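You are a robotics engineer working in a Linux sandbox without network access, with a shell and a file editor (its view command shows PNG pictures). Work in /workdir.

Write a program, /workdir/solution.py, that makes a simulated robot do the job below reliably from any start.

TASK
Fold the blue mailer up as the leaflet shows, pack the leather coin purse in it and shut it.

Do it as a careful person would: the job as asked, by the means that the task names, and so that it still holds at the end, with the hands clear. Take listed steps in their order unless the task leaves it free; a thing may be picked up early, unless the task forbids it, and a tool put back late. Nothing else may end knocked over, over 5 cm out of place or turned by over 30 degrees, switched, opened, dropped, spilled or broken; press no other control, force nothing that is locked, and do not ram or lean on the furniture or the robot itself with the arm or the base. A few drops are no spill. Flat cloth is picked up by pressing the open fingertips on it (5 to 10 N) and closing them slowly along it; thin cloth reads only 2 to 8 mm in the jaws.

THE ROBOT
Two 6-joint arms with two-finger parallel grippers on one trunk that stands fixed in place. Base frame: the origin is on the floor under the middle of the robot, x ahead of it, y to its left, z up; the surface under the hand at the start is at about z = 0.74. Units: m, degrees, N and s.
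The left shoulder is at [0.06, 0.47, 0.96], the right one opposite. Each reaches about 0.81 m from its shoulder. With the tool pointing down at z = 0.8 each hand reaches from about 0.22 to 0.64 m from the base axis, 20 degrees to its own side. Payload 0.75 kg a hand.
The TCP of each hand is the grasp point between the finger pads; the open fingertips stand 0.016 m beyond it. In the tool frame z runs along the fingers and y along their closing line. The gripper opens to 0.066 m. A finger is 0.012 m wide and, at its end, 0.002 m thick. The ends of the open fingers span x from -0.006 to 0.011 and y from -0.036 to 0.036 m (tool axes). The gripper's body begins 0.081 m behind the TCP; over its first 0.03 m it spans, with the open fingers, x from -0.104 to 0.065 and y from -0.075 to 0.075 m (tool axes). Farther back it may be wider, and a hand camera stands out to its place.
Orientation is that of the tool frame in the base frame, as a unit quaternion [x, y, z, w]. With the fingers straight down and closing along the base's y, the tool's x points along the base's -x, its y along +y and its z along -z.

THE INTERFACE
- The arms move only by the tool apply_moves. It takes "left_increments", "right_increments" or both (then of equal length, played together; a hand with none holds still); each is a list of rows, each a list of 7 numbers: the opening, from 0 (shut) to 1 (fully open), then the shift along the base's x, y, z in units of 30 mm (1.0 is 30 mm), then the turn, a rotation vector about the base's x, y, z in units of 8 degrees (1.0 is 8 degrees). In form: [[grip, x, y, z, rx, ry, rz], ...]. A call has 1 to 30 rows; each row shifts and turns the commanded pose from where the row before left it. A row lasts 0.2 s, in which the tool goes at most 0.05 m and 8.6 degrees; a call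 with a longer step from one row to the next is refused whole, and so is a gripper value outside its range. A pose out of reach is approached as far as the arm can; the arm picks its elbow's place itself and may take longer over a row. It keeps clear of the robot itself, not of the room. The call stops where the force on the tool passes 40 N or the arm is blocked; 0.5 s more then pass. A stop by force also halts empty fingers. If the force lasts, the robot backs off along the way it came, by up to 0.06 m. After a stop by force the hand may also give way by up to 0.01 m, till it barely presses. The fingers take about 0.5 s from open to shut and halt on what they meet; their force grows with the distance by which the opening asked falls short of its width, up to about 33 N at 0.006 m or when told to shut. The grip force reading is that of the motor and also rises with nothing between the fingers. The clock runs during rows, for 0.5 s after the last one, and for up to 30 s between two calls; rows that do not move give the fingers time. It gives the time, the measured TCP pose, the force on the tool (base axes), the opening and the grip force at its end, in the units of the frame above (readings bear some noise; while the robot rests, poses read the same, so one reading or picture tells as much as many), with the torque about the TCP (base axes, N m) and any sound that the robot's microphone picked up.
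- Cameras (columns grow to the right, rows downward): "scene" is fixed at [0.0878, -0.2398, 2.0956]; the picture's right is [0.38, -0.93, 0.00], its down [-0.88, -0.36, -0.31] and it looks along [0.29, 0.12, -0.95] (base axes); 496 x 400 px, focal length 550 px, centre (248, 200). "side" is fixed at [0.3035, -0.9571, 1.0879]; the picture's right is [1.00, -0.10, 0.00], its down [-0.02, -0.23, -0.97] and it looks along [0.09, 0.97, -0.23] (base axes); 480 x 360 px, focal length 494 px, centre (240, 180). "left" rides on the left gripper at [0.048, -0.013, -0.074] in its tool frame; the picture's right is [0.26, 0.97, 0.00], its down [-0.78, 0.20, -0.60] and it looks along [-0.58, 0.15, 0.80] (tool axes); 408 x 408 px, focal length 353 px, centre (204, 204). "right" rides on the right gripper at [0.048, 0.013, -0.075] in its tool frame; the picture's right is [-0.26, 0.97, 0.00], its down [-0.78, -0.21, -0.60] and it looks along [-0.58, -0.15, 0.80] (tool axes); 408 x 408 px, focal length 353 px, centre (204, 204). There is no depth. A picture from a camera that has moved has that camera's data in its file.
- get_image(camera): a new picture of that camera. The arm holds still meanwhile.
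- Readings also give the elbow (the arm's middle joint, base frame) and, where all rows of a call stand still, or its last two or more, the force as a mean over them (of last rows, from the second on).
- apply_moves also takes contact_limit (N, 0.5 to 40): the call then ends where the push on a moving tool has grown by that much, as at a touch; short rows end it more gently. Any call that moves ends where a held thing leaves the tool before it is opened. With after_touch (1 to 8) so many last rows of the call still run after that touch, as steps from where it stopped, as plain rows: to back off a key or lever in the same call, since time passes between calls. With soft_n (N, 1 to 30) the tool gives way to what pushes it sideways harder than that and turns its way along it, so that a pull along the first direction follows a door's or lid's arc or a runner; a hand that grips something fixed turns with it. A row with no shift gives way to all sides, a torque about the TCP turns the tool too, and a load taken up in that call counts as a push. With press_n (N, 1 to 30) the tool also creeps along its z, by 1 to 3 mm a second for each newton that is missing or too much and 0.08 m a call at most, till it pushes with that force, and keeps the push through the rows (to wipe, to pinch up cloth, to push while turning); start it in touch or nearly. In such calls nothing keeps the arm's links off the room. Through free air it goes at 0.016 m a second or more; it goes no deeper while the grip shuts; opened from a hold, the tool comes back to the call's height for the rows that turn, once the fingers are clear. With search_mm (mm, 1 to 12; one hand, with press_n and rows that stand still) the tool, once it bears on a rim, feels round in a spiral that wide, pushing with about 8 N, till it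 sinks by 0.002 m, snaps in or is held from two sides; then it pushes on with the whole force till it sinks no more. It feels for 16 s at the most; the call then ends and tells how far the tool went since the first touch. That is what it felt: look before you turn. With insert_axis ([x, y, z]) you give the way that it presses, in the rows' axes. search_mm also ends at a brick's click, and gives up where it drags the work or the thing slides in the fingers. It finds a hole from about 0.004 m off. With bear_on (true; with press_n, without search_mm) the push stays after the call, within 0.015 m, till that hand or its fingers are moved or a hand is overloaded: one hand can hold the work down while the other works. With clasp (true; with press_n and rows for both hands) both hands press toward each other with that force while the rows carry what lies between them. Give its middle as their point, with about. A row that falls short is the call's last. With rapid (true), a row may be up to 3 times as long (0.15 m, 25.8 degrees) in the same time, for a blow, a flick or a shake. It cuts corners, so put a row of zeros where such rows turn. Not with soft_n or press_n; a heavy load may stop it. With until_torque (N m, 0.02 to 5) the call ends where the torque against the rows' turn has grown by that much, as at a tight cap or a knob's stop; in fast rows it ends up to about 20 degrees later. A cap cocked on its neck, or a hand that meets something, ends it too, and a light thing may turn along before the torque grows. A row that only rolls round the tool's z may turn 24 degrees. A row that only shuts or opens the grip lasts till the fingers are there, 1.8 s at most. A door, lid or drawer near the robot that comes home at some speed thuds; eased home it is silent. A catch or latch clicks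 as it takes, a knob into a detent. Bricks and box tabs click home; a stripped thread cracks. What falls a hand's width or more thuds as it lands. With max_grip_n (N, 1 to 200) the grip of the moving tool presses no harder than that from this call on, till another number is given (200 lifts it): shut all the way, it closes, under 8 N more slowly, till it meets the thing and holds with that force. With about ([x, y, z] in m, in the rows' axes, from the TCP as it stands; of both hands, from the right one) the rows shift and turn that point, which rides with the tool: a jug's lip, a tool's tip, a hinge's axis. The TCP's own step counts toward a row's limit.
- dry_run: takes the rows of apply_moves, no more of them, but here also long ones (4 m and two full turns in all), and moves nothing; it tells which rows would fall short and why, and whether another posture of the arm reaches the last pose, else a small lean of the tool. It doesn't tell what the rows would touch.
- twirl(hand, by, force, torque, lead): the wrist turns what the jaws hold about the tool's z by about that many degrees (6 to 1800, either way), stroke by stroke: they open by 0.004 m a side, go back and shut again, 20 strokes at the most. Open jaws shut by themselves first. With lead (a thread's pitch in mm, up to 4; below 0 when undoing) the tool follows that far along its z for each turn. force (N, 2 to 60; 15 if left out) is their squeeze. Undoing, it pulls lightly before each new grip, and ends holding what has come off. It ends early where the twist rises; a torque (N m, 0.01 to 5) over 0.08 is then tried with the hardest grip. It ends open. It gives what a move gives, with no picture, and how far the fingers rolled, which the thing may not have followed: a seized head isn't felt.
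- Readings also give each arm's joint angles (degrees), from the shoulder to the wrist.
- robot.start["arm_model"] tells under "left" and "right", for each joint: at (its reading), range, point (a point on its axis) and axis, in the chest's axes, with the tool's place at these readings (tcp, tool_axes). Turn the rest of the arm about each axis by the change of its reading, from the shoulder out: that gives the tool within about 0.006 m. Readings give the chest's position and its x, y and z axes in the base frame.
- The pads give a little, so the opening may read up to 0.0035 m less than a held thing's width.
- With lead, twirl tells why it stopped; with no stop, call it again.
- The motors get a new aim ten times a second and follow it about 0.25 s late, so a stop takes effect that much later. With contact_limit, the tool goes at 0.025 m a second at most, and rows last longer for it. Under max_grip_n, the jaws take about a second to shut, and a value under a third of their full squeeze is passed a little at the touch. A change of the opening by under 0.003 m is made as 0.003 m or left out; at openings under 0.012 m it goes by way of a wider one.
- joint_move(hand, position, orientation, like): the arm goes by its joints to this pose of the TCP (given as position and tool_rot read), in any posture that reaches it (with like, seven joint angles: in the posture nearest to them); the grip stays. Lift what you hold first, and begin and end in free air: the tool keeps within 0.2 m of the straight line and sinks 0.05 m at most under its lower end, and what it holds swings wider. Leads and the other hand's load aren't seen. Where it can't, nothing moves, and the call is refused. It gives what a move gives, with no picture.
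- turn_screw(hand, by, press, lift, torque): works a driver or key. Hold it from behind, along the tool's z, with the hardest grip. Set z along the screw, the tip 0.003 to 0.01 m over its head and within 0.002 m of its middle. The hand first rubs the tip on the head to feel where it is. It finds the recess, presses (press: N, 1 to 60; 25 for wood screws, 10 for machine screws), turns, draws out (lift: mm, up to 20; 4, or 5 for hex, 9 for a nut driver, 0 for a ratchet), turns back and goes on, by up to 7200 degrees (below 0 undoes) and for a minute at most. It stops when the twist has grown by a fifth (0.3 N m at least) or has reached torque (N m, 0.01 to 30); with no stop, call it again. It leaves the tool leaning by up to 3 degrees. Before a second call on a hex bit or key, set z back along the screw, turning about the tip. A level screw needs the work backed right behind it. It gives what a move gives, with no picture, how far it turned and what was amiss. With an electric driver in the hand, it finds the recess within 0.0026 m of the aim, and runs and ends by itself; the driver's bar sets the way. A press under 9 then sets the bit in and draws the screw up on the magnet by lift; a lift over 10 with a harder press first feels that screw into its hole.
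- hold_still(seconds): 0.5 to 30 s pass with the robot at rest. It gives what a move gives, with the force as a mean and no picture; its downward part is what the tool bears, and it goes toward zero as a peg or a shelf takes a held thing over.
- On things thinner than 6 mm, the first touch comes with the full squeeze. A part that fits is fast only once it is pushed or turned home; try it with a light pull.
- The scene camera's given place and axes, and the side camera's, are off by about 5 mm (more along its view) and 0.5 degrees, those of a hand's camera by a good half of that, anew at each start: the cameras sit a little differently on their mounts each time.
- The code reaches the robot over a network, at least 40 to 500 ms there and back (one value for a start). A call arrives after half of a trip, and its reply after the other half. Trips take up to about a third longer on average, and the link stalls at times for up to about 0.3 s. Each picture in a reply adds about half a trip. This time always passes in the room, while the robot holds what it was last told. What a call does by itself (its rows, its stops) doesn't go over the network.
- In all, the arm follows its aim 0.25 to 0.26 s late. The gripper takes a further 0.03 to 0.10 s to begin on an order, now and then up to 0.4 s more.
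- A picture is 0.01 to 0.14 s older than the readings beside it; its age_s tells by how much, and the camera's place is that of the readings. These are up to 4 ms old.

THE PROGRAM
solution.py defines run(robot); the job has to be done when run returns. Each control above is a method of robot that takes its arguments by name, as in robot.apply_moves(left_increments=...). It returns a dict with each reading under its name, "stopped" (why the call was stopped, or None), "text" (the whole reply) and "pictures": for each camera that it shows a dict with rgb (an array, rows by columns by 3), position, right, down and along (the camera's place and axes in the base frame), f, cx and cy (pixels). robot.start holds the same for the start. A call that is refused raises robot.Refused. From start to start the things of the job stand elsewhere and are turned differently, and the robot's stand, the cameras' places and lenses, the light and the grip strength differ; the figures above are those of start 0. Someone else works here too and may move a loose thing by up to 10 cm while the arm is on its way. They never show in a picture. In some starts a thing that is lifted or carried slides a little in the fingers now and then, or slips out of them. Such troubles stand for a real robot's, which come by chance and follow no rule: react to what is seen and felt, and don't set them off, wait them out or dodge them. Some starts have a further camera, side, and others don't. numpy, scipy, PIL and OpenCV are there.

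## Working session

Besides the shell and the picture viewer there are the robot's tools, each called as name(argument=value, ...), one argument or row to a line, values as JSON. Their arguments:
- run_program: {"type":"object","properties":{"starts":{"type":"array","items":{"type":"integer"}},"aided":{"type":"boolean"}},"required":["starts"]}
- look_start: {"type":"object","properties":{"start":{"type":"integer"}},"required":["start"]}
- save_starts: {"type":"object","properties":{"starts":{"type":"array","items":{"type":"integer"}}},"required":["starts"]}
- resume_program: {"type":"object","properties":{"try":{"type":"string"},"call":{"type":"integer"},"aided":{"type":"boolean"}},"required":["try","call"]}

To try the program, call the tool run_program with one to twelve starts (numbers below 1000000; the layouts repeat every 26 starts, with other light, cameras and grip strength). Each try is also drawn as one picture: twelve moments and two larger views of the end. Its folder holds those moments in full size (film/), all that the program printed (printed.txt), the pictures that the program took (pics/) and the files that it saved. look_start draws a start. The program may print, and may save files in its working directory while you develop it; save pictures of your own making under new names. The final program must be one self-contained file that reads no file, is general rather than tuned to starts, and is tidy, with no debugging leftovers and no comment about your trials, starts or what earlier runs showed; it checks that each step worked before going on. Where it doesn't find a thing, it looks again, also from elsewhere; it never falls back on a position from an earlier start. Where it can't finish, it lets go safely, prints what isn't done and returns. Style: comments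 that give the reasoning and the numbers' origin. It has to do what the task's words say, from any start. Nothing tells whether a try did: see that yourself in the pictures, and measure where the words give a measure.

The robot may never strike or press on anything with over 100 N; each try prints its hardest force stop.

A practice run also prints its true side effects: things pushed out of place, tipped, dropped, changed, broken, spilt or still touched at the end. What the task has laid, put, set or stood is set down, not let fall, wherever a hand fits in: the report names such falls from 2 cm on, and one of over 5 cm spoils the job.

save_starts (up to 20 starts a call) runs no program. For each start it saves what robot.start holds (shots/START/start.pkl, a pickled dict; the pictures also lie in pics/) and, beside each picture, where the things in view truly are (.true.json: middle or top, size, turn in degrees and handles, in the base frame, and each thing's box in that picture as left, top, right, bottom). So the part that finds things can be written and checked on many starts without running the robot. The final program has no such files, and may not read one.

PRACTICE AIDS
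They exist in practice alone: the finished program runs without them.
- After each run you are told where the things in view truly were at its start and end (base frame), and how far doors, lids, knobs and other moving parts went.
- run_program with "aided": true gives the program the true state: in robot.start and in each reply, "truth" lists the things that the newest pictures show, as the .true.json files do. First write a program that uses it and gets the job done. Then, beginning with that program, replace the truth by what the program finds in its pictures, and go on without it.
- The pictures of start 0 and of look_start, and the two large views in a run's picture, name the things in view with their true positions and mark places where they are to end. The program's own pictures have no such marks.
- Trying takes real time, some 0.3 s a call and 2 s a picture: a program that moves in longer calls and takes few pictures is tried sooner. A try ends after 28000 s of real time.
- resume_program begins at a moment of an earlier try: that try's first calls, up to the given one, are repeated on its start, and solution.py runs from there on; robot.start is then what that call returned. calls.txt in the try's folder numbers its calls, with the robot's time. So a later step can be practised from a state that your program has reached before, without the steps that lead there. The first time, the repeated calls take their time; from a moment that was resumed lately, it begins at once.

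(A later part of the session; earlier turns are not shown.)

```bash
cd /workdir && cat src/a_arm.py
```

```text
import re
from functools import lru_cache

import numpy as np
import cv2
from scipy.optimize import least_squares
from scipy.spatial import ConvexHull
from scipy.spatial.transform import Rotation

# Lengths are in mm throughout; only the calls to the robot use metres.
HANDS = ("left", "right")
SIDE = {"left": -1, "right": 1}       # the end of the mailer that each hand is nearer to
TABLE = 740.0
PLATE = (175.0, 960.0)                # the robot keeps its hands out of x and z below these
UP = np.array([0.0, 0.0, 1.0])
TIP = np.array([5.0, 0.0, 16.0])      # middle of the shut fingertips, tool frame
CAMERA = {"left": np.array([48.0, -13, -74]), "right": np.array([48.0, 13, -75])}      # tool frame
CAMERA_AXIS = {"left": np.array([-0.58, 0.15, 0.8]), "right": np.array([-0.58, -0.15, 0.8])}
OPEN = 66.0
STIFFNESS = np.array([150.0, 280.0, 280.0, 25.0, 80.0, 25.0])   # of the joints, N m / rad
SAG = np.array([0, 0.19, 0.15, 0.7, 0.5, 0])                     # degrees per N m of gravity
FRICTION = np.array([0.18, 0.43, 0.45, 0.14, 0.26, 0.2])         # degrees by which a turning joint trails
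FRICTION_PER_LOAD = np.array([0, 0.12, 0, 0, 0, 0])
JOINTS = [0, 1, 3, 4, 5, 6]           # the third of the seven readings is a dummy


class Failed(Exception):
    """A step did not go as planned."""


def unit(v):
    v = np.asarray(v, float)
    return v / np.linalg.norm(v)


def turn(rotvec):
    return cv2.Rodrigues(np.asarray(rotvec, float))[0]


def rotvec(matrix):
    return Rotation.from_matrix(matrix).as_rotvec()


def axes(z, x_hint):
    """Tool orientation with the fingers along z and the camera's side towards x_hint."""
    z = unit(z)
    x = unit(np.asarray(x_hint, float) - z * (z @ x_hint))
    return np.column_stack([x, np.cross(z, x), z])


def sind(a):
    return np.sin(np.radians(a))


def cosd(a):
    return np.cos(np.radians(a))


class Arm:
    def __init__(self, start, name):
        self.name = name
        model = start["arm_model"][name]
        chest = np.array([0.0, 0.0, start["chest position"][2]]) * 1000
        self.q_model = np.radians(model["at"])[JOINTS]
        self.points = np.array(model["point"])[JOINTS] * 1000 + chest
        self.axes = np.array([unit(model["axis"][j]) for j in JOINTS])
        self.limits = np.radians(model["range"])[JOINTS]
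        self.tool = Rotation.from_matrix(np.array(model["tool_axes"]).T).as_matrix()
        self.tip = np.array(model["tcp"]) * 1000 + chest + self.tool @ TIP
        self.offset = np.zeros(6)     # true joint angles minus the read ones
        self.mount = np.zeros(6)      # how the camera sits off its given place: mm and degrees
        self.read(start)
        self.forget_command()
        self.gap = OPEN

    def forward(self, q, jacobian=False):
        R, t = np.eye(3), np.zeros(3)
        points, directions = np.zeros((6, 3)), np.zeros((6, 3))
        for j in range(6):
            points[j], directions[j] = R @ self.points[j] + t, R @ self.axes[j]
            R = R @ turn(self.axes[j] * (q[j] - self.q_model[j]))
            t = points[j] - R @ self.points[j]
        p, R = R @ self.tip + t, R @ self.tool
        if jacobian:
            self.joints = points
            return p, R, np.vstack([np.cross(directions, p - points).T, directions.T])
        return p, R

    def inverse(self, p, R, q):
        scale = np.array([1, 1, 1, 200, 200, 200.0])
        q = q.copy()
        for _ in range(60):
            p1, R1, J = self.forward(q, True)
            error = np.r_[p - p1, rotvec(R @ R1.T)] * scale
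            if np.abs(error).max() < 0.01:
                break
            J = J * scale[:, None]
            step = np.linalg.solve(J.T @ J + 4 * np.eye(6), J.T @ error)
            q += step * min(1, 0.3 / np.abs(step).max())
        return q

    def solve(self, p, R):
        """True joint angles for a pose, with the wrist bent the way that keeps it off its limits."""
        bearing = np.arctan2(p[1] - self.points[0][1], p[0] - self.points[0][0])
        q = self.q_model.copy()
        q[0] += np.sign(self.axes[0][2]) * (bearing - np.arctan2(*(self.tip - self.points[0])[1::-1]))
        p0, R0 = self.forward(q)
        for t in (0.33, 0.67, 1):
            q = self.inverse(p0 + t * (p - p0), turn(t * rotvec(R @ R0.T)) @ R0, q)
        if q[4] < 0:
            q = q * (1, 1, 1, 1, -1, 1) + (0, 0, 0, np.pi, 0, np.pi)
        q[3:] = (q[3:] + np.pi) % (2 * np.pi) - np.pi
        return q

    def placed(self, q, p):
        """The joint angles that bring the fingertips to p with the wrist joints left as they are."""
        q = q.copy()
        for _ in range(12):
            tip, _, J = self.forward(q, True)
            if np.abs(p - tip).max() < 0.05:
                break
            step = np.linalg.solve(J[:3, :3].T @ J[:3, :3] + 100 * np.eye(3), J[:3, :3].T @ (p - tip))
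            q[:3] += step * min(1, 0.3 / np.abs(step).max())
        return q

    def route(self, q0, q1):
        """Poses on a straight line between two postures. The wrist joints turn evenly, so that the wrist
        neither stretches out on the way nor meets its limits."""
        p0, p1 = self.forward(q0)[0], self.forward(q1)[0]
        n = int(max(1, np.ceil(np.linalg.norm(p1 - p0) / 25), np.ceil(np.degrees(np.abs(q1 - q0).max()) / 7)))
        return [self.forward(self.placed(q0 + (q1 - q0) * t, p0 + (p1 - p0) * t)) for t in np.arange(1, n + 1) / n]

    def read(self, reply):
        R = Rotation.from_quat(reply[self.name + "_tool_rot"]).as_matrix()
        p = np.array(reply[self.name + "_position"]) * 1000 + R @ TIP
        self.q = self.inverse(p, R, np.radians(reply[self.name + "_joint angles"])[JOINTS])
        self.force = np.array(reply[self.name + "_wrist_force"])
        self.width = reply[self.name + "_width"] * 1000

    def forget_command(self):
        self.way, self.push = np.zeros(6), np.zeros(3)
        self.guess_command()

    def guess_command(self):
        """A row that falls short leaves the command where the arm got to."""
        self.aim, self.anchor, self.exact = self.q.copy(), self.q.copy(), False
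        self.command = self.forward(self.aim + self.lead())

    def pose(self):
        return self.forward(self.q + self.offset)

    def goal(self):
        return self.forward(self.aim + self.offset)

    def lead(self):
        """How far the command has to lead the joints: their sag under gravity, friction and push."""
        p, R, J = self.forward(self.aim, True)
        shoulder, elbow, wrist = self.joints[[1, 2, 4]]
        load = np.zeros(6)
        for centre, kg, n in (((shoulder + elbow) / 2, 0.8, 2), ((elbow + wrist) / 2, 0.75, 3), (wrist + 90 * R[:, 2], 0.75, 6)):
            load[:n] += (np.cross(centre - self.joints, -9.81e-3 * kg * UP) * J[3:].T).sum(1)[:n]
        drag = FRICTION + FRICTION_PER_LOAD * np.abs(load)
        return np.radians(self.way * drag - SAG * load) + J[:3].T @ self.push / 1000 / STIFFNESS

    def row(self, p, R, gap, push):
        """The row that brings the true fingertips to (p, R), pushing there with this force."""
        self.push = push
        self.aim = self.inverse(p, R, self.aim + self.offset) - self.offset
        # Play of 0.05 degrees keeps the lead from flipping on a joint that barely moves.
        play = np.radians(0.05)
        moved = np.abs(self.aim - self.anchor) > play
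        self.way[moved] = np.sign(self.aim - self.anchor)[moved]
        self.anchor = np.clip(self.anchor, self.aim - play, self.aim + play)
        p1, R1 = self.forward(self.aim + self.lead())
        p0, R0 = self.command
        shift, spin = (p1 - R1 @ TIP) - (p0 - R0 @ TIP), np.degrees(rotvec(R1 @ R0.T))
        scale = min(1, 49 / (np.linalg.norm(shift) + 1e-9), 8.5 / (np.linalg.norm(spin) + 1e-9))
        # The robot counts in 0.1 mm and 0.01 degrees; rounding here keeps both sums alike.
        shift, spin = np.round(shift * scale, 1), np.round(spin * scale, 2)
        R1 = turn(np.radians(spin)) @ R0
        self.command = (p0 - R0 @ TIP + shift + R1 @ TIP, R1)
        self.gap = gap
        return [float(v) for v in (gap / OPEN, *shift / 30, *spin / 8)]


def glide(start, end, step=20.0, degrees=7.5):
    """Evenly spaced (tip, orientation, gap, push) from start, exclusive, to end."""
    (p0, R0, _, f0), (p1, R1, gap, f1) = start, end
    spin = rotvec(R1 @ R0.T)
    n = int(max(1, np.ceil(np.linalg.norm(p1 - p0) / step), np.ceil(np.degrees(np.linalg.norm(spin)) / degrees)))
    return [(p0 + (p1 - p0) * k / n, turn(spin * k / n) @ R0, gap, f0 + (f1 - f0) * k / n) for k in range(1, n + 1)]


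class Rig:
    def __init__(self, robot):
        self.robot = robot
        self.arm = {h: Arm(robot.start, h) for h in HANDS}
        self.reply = robot.start
        self.slipped, self.clicks = False, 0

    def path(self, hand, stops, step):
        arm = self.arm[hand]
        last, rows = (*arm.goal(), arm.gap, arm.push), []
        for stop in stops:
            stop = tuple(stop) + (None,) * (4 - len(stop))
            stop = (np.asarray(stop[0], float),) + tuple(b if a is None else a for a, b in zip(stop[1:], last[1:]))
            rows += glide(last, stop, step)
            last = stop
        return rows

    def move(self, step=20.0, wait=0, grip=None, **stops):
        """Take the hands through their lists of (tip[, orientation[, gap[, push]]])."""
        paths = {h: self.path(h, s, step) for h, s in stops.items()}
        n = max(map(len, paths.values())) + wait
        done = 0
        while done < n:
            batch = range(done, min(n, done + 30))
            args = {h + "_increments": [self.arm[h].row(*path[min(k, len(path) - 1)]) for k in batch] for h, path in paths.items()}
            if grip:
                args["max_grip_n"] = grip
            self.reply = self.robot.apply_moves(**args)
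            for arm in self.arm.values():
                arm.read(self.reply)
            done = batch.stop
            self.clicks += "click" in self.reply["text"]
            stopped = self.reply["stopped"]
            if stopped:
                # A stop resets the command of both arms, so one that was holding has to press anew.
                for h, arm in self.arm.items():
                    paths.setdefault(h, [(*arm.goal(), arm.gap, arm.push)])
                    arm.forget_command()
                if "left the tool" not in stopped:
                    raise Failed("the move was " + stopped)
                # A flap that folds away between the jaws counts as a slip, too: go on from that row.
                self.slipped = True
                row = re.search(r"row (\d+)", stopped)
                done = min(n - 1, batch.start + int(row[1])) if row else batch.start
            for h in paths:
                if h + " hand out of reach" in self.reply["text"]:
                    self.arm[h].guess_command()
                    raise Failed(f"the {h} hand could not reach")

    def jump(self, hand, p, R):
        """A move by the joints; it also tells exactly which pose the robot is commanded to."""
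        arm = self.arm[hand]
        aim = arm.inverse(p, R, arm.q + arm.offset) - arm.offset
        p1, R1 = arm.forward(aim)
        position, quaternion = np.round((p1 - R1 @ TIP) / 1000, 4), Rotation.from_matrix(R1).as_quat()
        self.reply = self.robot.joint_move(hand=hand, position=position.tolist(), orientation=quaternion.tolist())
        arm.read(self.reply)
        arm.forget_command()
        arm.command, arm.exact = (position * 1000 + R1 @ TIP, R1), True

    def picture(self, camera):
        return self.robot.get_image(camera=camera)["pictures"][camera]
```

```bash
cd /workdir && cat src/b_model.py
```

```text
# ---------------------------------------------------------------- the mailer
# Coordinates on the flat blank: u runs to the right along the base, v from its middle towards the
# lid. The outlines were measured in the hand cameras' pictures; the card is 2 mm thick.
def mirrored(half):
    return half + [(-u, v) for u, v in half[::-1] if u]


def make_panels():
    """name: (parent, a point of the crease, direction away from the crease, outline)."""
    panels = {
        "base": (None, (0, 0), (0, 0), mirrored([(87, -51.2), (87, 51.2)])),
        "front": ("base", (0, -51.2), (0, -1), mirrored([(0, -88), (7.4, -91.2), (10.5, -98.6), (84.2, -98.6), (84.2, -51.2)])),
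        "back": ("base", (0, 51.2), (0, 1), mirrored([(84.2, 51.2), (84.2, 98.6)])),
        "lid": ("back", (0, 98.6), (0, 1), mirrored([(77.1, 98.6), (77.1, 198.4)])),
        "tuck": ("lid", (0, 198.4), (0, 1), mirrored([(72, 198.4), (72, 219), (70.3, 227), (66, 234), (59, 238.7), (51, 240.3)])),
    }
    ear = [(84.2, 54.2), (126, 54.2), (130, 58), (130, 81), (105, 95.4), (84.2, 96.7)]
    wing = [(77.1, 101.3), (88, 106), (96, 113.3), (106.4, 127.8), (114.8, 143.5), (114.8, 180), (77.1, 192.5)]
    for hand, s in SIDE.items():
        for name, parent, u0, outline in (
                ("front ear", "front", 84.2, [(u, -v) for u, v in ear]),
                ("back ear", "back", 84.2, ear),
                ("wing", "lid", 77.1, wing),
                ("outer", "base", 87, [(87, -52.2), (134.6, -52.2), (134.6, 52.2), (87, 52.2)]),
                ("top", hand + " outer", 134.6, [(134.6, -48.7), (140.2, -48.7), (140.2, 48.7), (134.6, 48.7)]),
                ("inner", hand + " top", 140.2, [(140.2, -48.4), (185.5, -45.5), (185.5, 45.5), (140.2, 48.4)])):
            panels[hand + " " + name] = (parent, (s * u0, 0), (s, 0), [(s * u, v) for u, v in outline])
    return panels


PANELS = make_panels()


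def rim(panel, spacing):
    """Points along a panel's outline, in flat coordinates."""
    corners = np.array([(u, v, 0.0) for u, v in PANELS[panel][3]])
    return np.vstack([np.linspace(a, b, int(np.linalg.norm(b - a) / spacing) + 1, endpoint=False)
                      for a, b in zip(corners, np.roll(corners, -1, 0))])


def sheet(panel):
    """Points all over a panel, in flat coordinates."""
    outline = np.array(PANELS[panel][3], np.float32)
    (u0, v0), (u1, v1) = outline.min(0), outline.max(0)
    inside = [(u, v, 0.0) for u in np.arange(u0 + 4, u1, 9) for v in np.arange(v0 + 4, v1, 9)
              if cv2.pointPolygonTest(outline, (float(u), float(v)), False) > 0]
    return np.vstack([rim(panel, 5)] + inside)


SHEETS = {panel: sheet(panel) for panel in PANELS}


class Mailer:
    """Where the mailer lies and how far each crease is folded (degrees, 0 is flat)."""

    def __init__(self, x, y, yaw):
        self.x, self.y, self.yaw = x, y, yaw
        self.fold = dict.fromkeys(list(PANELS)[1:], 0.0)

    def frame(self, panel="base", folds=None, parent_frame=None):
        """(R, t) that take a panel's flat coordinates, height from its mid-plane, into the room."""
        parent, crease, away, _ = PANELS[panel]
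        if parent is None:
            return turn(UP * np.radians(self.yaw)), np.array([self.x, self.y, TABLE + 1])
        R, t = parent_frame or self.frame(parent, folds)
        angle = (folds or {}).get(panel, self.fold[panel])
        hinge, crease = turn(np.radians(angle) * np.array([away[1], -away[0], 0.0])), np.array([*crease, 0.0])
        return R @ hinge, t + R @ (crease - hinge @ crease)

    def frames(self):
        frames = {}
        for panel, (parent, *_) in PANELS.items():
            frames[panel] = self.frame(panel, None, frames.get(parent))
        return frames

    def at(self, u, v, height, panel="base", folds=None):
        R, t = self.frame(panel, folds)
        return t + R @ (u, v, height)

    def polygons(self):
        return [np.array(PANELS[panel][3]) @ R[:, :2].T + t for panel, (R, t) in self.frames().items()]

    def cloud(self):
        return np.vstack([SHEETS[panel] @ R.T + t for panel, (R, t) in self.frames().items()])


# ---------------------------------------------------------------- the hand's shape
def block(*spans):
    return np.array(np.meshgrid(*spans), float).reshape(3, -1).T


@lru_cache(None)
def hand_parts(gap):
    """(corners, face equations) of convex pieces that cover the hand, from its fingertips in tool axes."""
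    finger = np.array([(0, 0, 16), (10, 0, 16), (0, 2, 16), (10, 2, 16), (-28, 5, -50), (20, 4, -29), (-28, 33, -50),
                       (20, 23, -29), (-25, 5, -70), (20, 5, -70), (-25, 42, -70), (20, 42, -70)]) + (0, gap / 2, 0)
    parts = [finger, finger * (1, -1, 1),
             block((-30, 25), (-75, 75), (-111, -70)),      # the fingers' rail
             block((-104, -25), (-23, 23), (-135, -81)),    # a bracket on the far side
             block((25, 65), (-28, 28), (-111, -66)),       # the camera
             block((-45, 45), (-35, 35), (-200, -111))]     # motor and wrist
    return [(part - TIP, ConvexHull(part - TIP).equations) for part in parts]


def hand_cloud(p, R, gap):
    points = [(part[:, None] * t + part * (1 - t)).reshape(-1, 3) for part, _ in hand_parts(round(gap)) for t in (0.2, 0.5)]
    return np.unique(np.vstack(points).round(), axis=0) @ R.T + p


def clearance(cloud, p, R, gap):
    """How far the hand is from the cloud, the table and the robot's own base plate."""
    parts = hand_parts(round(gap))
    local = (cloud - p) @ R
    local = local[(np.abs(local - (-25, 0, -95)) < (125, 110, 135)).all(1)]
    room = [(local @ faces[:, :3].T + faces[:, 3]).max(1).min(initial=25.0) - 1 for _, faces in parts]
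    corners = np.vstack([part for part, _ in parts]) @ R.T + p
    return min(*room, corners[:, 2].min() - TABLE, np.maximum(corners[:, 0] - PLATE[0], corners[:, 2] - PLATE[1]).min())
```

```bash
cd /workdir && cat src/c_vision.py
```

```text
# ---------------------------------------------------------------- seeing
NAMES = list(PANELS)
PURSE = block((-50, 50), (-23, 23), (4, 22))     # its bulk without the rounded edges


def rigid(R, t):
    return np.vstack([np.column_stack([R, t]), (0, 0, 0, 1)])


def nudge(change, about):
    """The rigid motion for a shift (mm) and a turn (degrees) about a point."""
    R = turn(np.radians(change[3:]))
    return rigid(R, change[:3] + about - R @ about)


class View:
    """A picture and where it was taken from."""

    def __init__(self, picture, correction):
        R = Rotation.from_matrix(np.column_stack([picture[k] for k in ("right", "down", "along")])).as_matrix()
        self.given = rigid(R, np.array(picture["position"]) * 1000)
        self.place = correction @ self.given
        self.f, self.centre = picture["f"], np.array([picture["cx"], picture["cy"]]) - 0.5
        self.rgb = cv2.GaussianBlur(np.asarray(picture["rgb"], np.float32), (0, 0), 0.6)
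        red, green, blue = cv2.split(self.rgb)
        # The card's tint is about +0.45, the wood's -0.2 and the purse's -0.45. The robot is grey: where
        # a pixel is neither card nor wood, nothing is concluded from it.
        self.blue, self.shade = blue - red, np.log(green + blue + 20)
        self.tint = self.blue / (blue + red + 20)
        self.card = (self.tint > 0.25).astype(np.float32) - (self.tint < -0.09)

    def project(self, points):
        local = (points - self.place[:3, 3]) @ self.place[:3, :3]
        return self.centre + self.f * local[..., :2] / np.maximum(local[..., 2:], 1)

    def rays(self, pixels):
        flat = (pixels - self.centre) / self.f
        return flat @ self.place[:3, :2].T + self.place[:3, 2]

    def sample(self, channel, pixels):
        return cv2.remap(channel, pixels.astype(np.float32), None, cv2.INTER_LINEAR)

    def ground(self, channel, xs, ys, z=TABLE):
        """A channel as seen on a level plane: rows run along x, columns along y."""
        return self.sample(channel, self.project(block(ys, xs, [z])[:, [1, 0, 2]].reshape(len(xs), len(ys), 3)))


def paint(image, polygons, value):
    for polygon in polygons:
        cv2.fillPoly(image, [np.round(np.clip(polygon, -2000, 2000) * 16).astype(np.int32)], value, shift=4)
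    return image


def locate(view, evidence, shape, near, reach, yaws, cell):
    """Slide and turn a shape over the table till it covers the most evidence.

    shape(yaw) gives its polygons about its own origin. Returns x, y, yaw and the share that agrees."""
    eye = view.place[:3, 3]
    def cast(polygon):
        points = polygon + (*near, TABLE)
        return (eye + (points - eye) * ((eye[2] - TABLE) / np.maximum(eye[2] - points[:, 2:], 30)))[:, :2] - near
    shadows = {yaw: [cast(polygon) / cell for polygon in shape(yaw)] for yaw in yaws}
    corners = np.vstack([polygon for shadow in shadows.values() for polygon in shadow])
    low, high, steps = np.floor(corners.min(0)).astype(int) - 1, np.ceil(corners.max(0)).astype(int) + 2, int(reach / cell)
    seen = view.ground(evidence, *(near[k] + cell * np.arange(low[k] - steps, high[k] + steps) for k in (0, 1)))
    best = (-np.inf,)
    for yaw, shadow in shadows.items():
        template = paint(np.zeros(high - low, np.float32), [(polygon - low)[:, ::-1] for polygon in shadow], 1)
        _, score, _, (column, row) = cv2.minMaxLoc(cv2.matchTemplate(seen, template, cv2.TM_CCORR))
        best = max(best, (score, near[0] + (row - steps) * cell, near[1] + (column - steps) * cell, yaw, score / template.sum()))
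    return best[1:]


def mailer_shape(mailer):
    def shape(yaw):
        m = Mailer(0, 0, yaw)
        m.fold = mailer.fold
        return [polygon - TABLE * UP for polygon in m.polygons()]
    return shape


def purse_shape(yaw):
    corners = PURSE @ turn(UP * np.radians(yaw)).T
    return [corners[list(face)] for face in ((0, 2, 6, 4), (1, 3, 7, 5), (0, 1, 3, 2), (4, 5, 7, 6), (0, 1, 5, 4), (2, 3, 7, 6))]


def make_edges():
    """Points on all outlines: panel number, flat position and the direction out of the panel."""
    rows = []
    for number, panel in enumerate(NAMES):
        corners = np.array(PANELS[panel][3], np.float32)
        sense = np.sign(cv2.contourArea(corners, True))
        for a, b in zip(corners, np.roll(corners, -1, 0)):
            n, (du, dv) = int(np.linalg.norm(b - a) / 4.5), unit(b - a)
            rows += [(number, *(a + (b - a) * (k + 0.5) / n), 0, sense * dv, -sense * du, 0) for k in range(n if n > 1 else 0)]
    rows = np.array(rows)
    return rows[:, 0].astype(int), rows[:, 1:4], rows[:, 4:]


EDGE_PANEL, EDGE_POINT, EDGE_OUT = make_edges()
CHART_CORNER = np.array([-195, -105])
CHART = np.full((704, 780), -1, np.int16)        # which panel lies where on the blank, two cells to a mm
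for _number, _panel in enumerate(NAMES):
    paint(CHART, [2 * (np.array(PANELS[_panel][3]) - CHART_CORNER)], _number)


def ancestors(panel):
    return [panel] + ancestors(PANELS[panel][0]) if panel != "base" else []


class Outline:
    """The mailer's edges as one view should show them."""

    def __init__(self, mailer, view):
        Rs, ts = (np.array(part) for part in zip(*mailer.frames().values()))
        eye = view.place[:3, 3]
        origin = np.einsum("pij,pi->pj", Rs, eye - ts)
        face = np.sign(origin[:, 2])             # the side of each panel that is turned to the camera
        def first_hit(rays):
            rays = rays @ Rs
            depth = (face - origin[:, 2])[:, None] / (rays[..., 2] + 1e-9)
            cells = np.clip(2 * (origin[:, None, :2] + depth[..., None] * rays[..., :2] - CHART_CORNER) + 0.5, 0, (779, 703)).astype(int)
            depth[(CHART[cells[..., 1], cells[..., 0]] != np.arange(len(Rs))[:, None]) | (depth < 0)] = 1e6
            return depth.argmin(0), depth.min(0)
        R = Rs[EDGE_PANEL]
        points = np.einsum("nij,nj->ni", R, EDGE_POINT + face[EDGE_PANEL, None] * UP) + ts[EDGE_PANEL]
        outward = np.einsum("nij,nj->ni", R, EDGE_OUT)
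        pixels = view.project(points)
        normals = (view.project(points + np.cross(outward, R[:, :, 2])) - pixels)[:, ::-1] * (1, -1)
        normals *= np.sign(((view.project(points + outward) - pixels) * normals).sum(1, keepdims=True))
        normals /= np.linalg.norm(normals, axis=1, keepdims=True) + 1e-9
        depth = (points - eye) @ view.place[:3, 2]
        keep = (first_hit(view.rays(pixels))[1] > depth - 3) & (np.abs(pixels - view.centre) < view.centre - 4).all(1)
        points, pixels, normals, depth, self.panel = (a[keep] for a in (points, pixels, normals, depth, EDGE_PANEL))
        (inner, inner_depth), (outer, outer_depth), (_, far_depth) = (first_hit(view.rays(pixels + k * normals)) for k in (-2.5, 2.5, 5))
        self.rim = (inner_depth < 1e6) & (outer_depth == 1e6) & (far_depth == 1e6)
        angled = (Rs[inner, :, 2] * Rs[outer, :, 2]).sum(1) * face[inner] * face[outer] < cosd(30)
        self.seam = (inner_depth < 1e6) & (outer_depth < 1e6) & (angled | (outer_depth > depth + 15))
        self.view, self.points, self.pixels, self.normals, self.depth = view, points, pixels, normals, depth

    def measure(self, reach):
        """How many pixels outward of each point the picture shows an edge (NaN for none), and how strong."""
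        view, steps = self.view, np.arange(-reach - 3, reach + 3.1, 0.5)
        lines = self.pixels[:, None] + steps[:, None] * self.normals[:, None]
        card, blue, shade = (view.sample(channel, lines) for channel in (view.card, view.blue, view.shade))
        fall = np.maximum(blue[:, :-2] - blue[:, 2:], 0) / 25
        step = np.abs(shade[:, :-2] - shade[:, 2:]) / 0.06
        slope = np.where(self.rim[:, None], fall, step)
        expected = (card[:, :-12] > 0.5) & np.where(self.rim[:, None], card[:, 12:] < -0.5, self.seam[:, None] & (card[:, 12:] > 0.5))
        score = np.minimum(slope[:, 5:-5], 3) * expected * (1 - 0.4 * np.abs(steps[6:-6]) / reach) + 0.01 * slope[:, 5:-5] * expected
        around = score.argmax(1)[:, None] + np.arange(1, 10)
        weights = np.take_along_axis(slope, around, 1) ** 2 + 1e-9
        offset = (weights * steps[around + 1]).sum(1) / weights.sum(1)
        strength = score.max(1)
        return np.where(strength > 0.45, offset, np.nan), strength

    def sensitivity(self):
        """Pixels outward per mm that a point moves in the room."""
        view = self.view
        across = self.normals @ view.place[:3, :2].T * view.f
        return (across - ((self.pixels - view.centre) * self.normals).sum(1)[:, None] * view.place[:3, 2]) / self.depth[:, None]


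def fit(mailer, views, doubts, view_doubt, reaches, pose_doubt=(10, 10, 4)):
    """Move the mailer, its creases and, a little, each view till the edges agree (Gauss-Newton).

    doubts: the standard deviation of each crease's angle beforehand; view_doubt: that of a view, as mm
    and degrees about the mailer. Returns the information matrix and each view's count of edges that fit."""
    hinges, n = list(doubts), 3 + len(doubts)
    prior = np.r_[pose_doubt, list(doubts.values()), np.tile(np.repeat(view_doubt, 3), len(views))] ** -2.0
    swings = np.array([[hinge in ancestors(panel) for hinge in hinges] for panel in NAMES])
    total = np.zeros(len(prior))
    for reach in reaches:
        frames, middle = mailer.frames(), mailer.at(0, 0, 0)
        rows, offsets, spreads, owner = [], [], [], []
        for k, view in enumerate(views):
            outline = Outline(mailer, view)
            if not len(outline.points):
                continue
            offset, _ = outline.measure(reach)
            g = outline.sensitivity()
            moment = np.radians(np.cross(outline.points - middle, g))
            J = np.zeros((len(g), len(prior)))
            J[:, :2], J[:, 2] = g[:, :2], moment[:, 2]
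            for column, hinge in enumerate(hinges):
                (R, t), (_, crease, away, _) = frames[hinge], PANELS[hinge]
                arm = outline.points - (t + R @ (*crease, 0))
                J[:, 3 + column] = swings[outline.panel, column] * np.radians(np.cross(arm, g) @ (R @ (away[1], -away[0], 0)))
            J[:, n + 6 * k:n + 6 * k + 6] = -np.hstack([g, moment])
            found = np.isfinite(offset)
            rows.append(J[found])
            offsets.append(offset[found])
            # Neighbouring points share their errors, so each counts for less than its own noise says.
            spreads.append(np.where(outline.rim, 1.2, 3.0)[found])
            owner.append(np.full(found.sum(), k))
        if not rows:
            return np.diag(prior), np.zeros(len(views), int)
        J, offset, spread, owner = np.vstack(rows), *map(np.concatenate, (offsets, spreads, owner))
        change, scale = np.zeros(len(prior)), max(0.7, reach / 4)
        for width in (3, 1.5, 1, 1):
            weight = 1 / (1 + ((offset - J @ change) / (width * scale)) ** 2) / spread ** 2
            information = J.T @ (J * weight[:, None]) + np.diag(prior)
            change = np.linalg.solve(information, J.T @ (weight * offset) - prior * total)
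        total += change
        mailer.x, mailer.y, mailer.yaw = np.array([mailer.x, mailer.y, mailer.yaw]) + change[:3]
        for hinge, by in zip(hinges, change[3:]):
            mailer.fold[hinge] += by
        for k, view in enumerate(views):
            view.place = nudge(change[n + 6 * k:n + 6 * k + 6], middle) @ view.place
    return information, np.bincount(owner[np.abs(offset - J @ change) < 1], minlength=len(views))


def register(mailer, view, reach=60):
    """Correct a view by the flat blank in it. Returns the information on its place, or None."""
    here = np.array([mailer.x, mailer.y])
    x, y, yaw, _ = locate(view, view.card, mailer_shape(mailer), here, reach, mailer.yaw + np.arange(-10, 11, 2), 3)
    view.place = nudge(np.r_[here - (x, y), 0, 0, 0, mailer.yaw - yaw], np.array([x, y, TABLE])) @ view.place
    information, count = fit(mailer, [view], {}, (12, 3), (14, 10, 7, 5, 3, 2), (1e-3,) * 3)
    return information[3:, 3:] if count[0] >= 60 else None


def hand_correction(arm, q, offset, mount):
    """From where a hand's camera is read to be to where it is."""
    (p0, R0), (p1, R1) = arm.forward(q), arm.forward(q + offset)
    return rigid(R1, p1) @ nudge(mount, CAMERA[arm.name] - TIP) @ np.linalg.inv(rigid(R0, p0))


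def adjust(arms, sightings, middle):
    """Find the joints' offsets and the cameras' mounts that make all views of one blank agree.

    sightings: (hand, joint readings, registered view, its information). Returns the motion that takes
    the blank from where it was assumed to where it is, and by how much each sighting disagrees."""
    spread = np.r_[15, 15, 3, np.tile(np.repeat((2.0, 3.0, 0.3), (6, 3, 3)), 2)]
    # Beyond its own error, each view has that of the joints' play: about 0.6 mm and 0.12 degrees.
    whiten = [np.linalg.inv(np.linalg.cholesky(np.linalg.inv(information) + np.diag(np.repeat((0.6, 0.12), 3) ** 2)))
              for *_, information in sightings]
    def unpack(x):
        x = x * spread
        return nudge(np.r_[x[:2], 0, 0, 0, x[2]], middle), {h: (np.radians(v[:6]), v[6:]) for h, v in zip(HANDS, x[3:].reshape(2, 12))}
    def misfits(x):
        blank, parts = unpack(x)
        result = []
        for (hand, q, view, _), W in zip(sightings, whiten):
            T = blank @ view.place @ np.linalg.inv(hand_correction(arms[hand], q, *parts[hand]) @ view.given)
            result.append(W @ np.r_[T[:3, :3] @ middle + T[:3, 3] - middle, np.degrees(rotvec(T[:3, :3]))])
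        return np.array(result)
    x, weights = np.zeros(len(spread)), np.ones(len(sightings))
    for _ in range(3):
        x = least_squares(lambda x: np.r_[(misfits(x) * weights[:, None]).ravel(), x], x, method="lm", xtol=1e-3, ftol=1e-3).x
        misfit = np.sqrt((misfits(x) ** 2).mean(1))
        weights = 1 / np.sqrt(1 + (misfit / 2) ** 2)
    blank, parts = unpack(x)
    for hand, (offset, mount) in parts.items():
        arms[hand].offset, arms[hand].mount = offset, mount
    return blank, misfit
```

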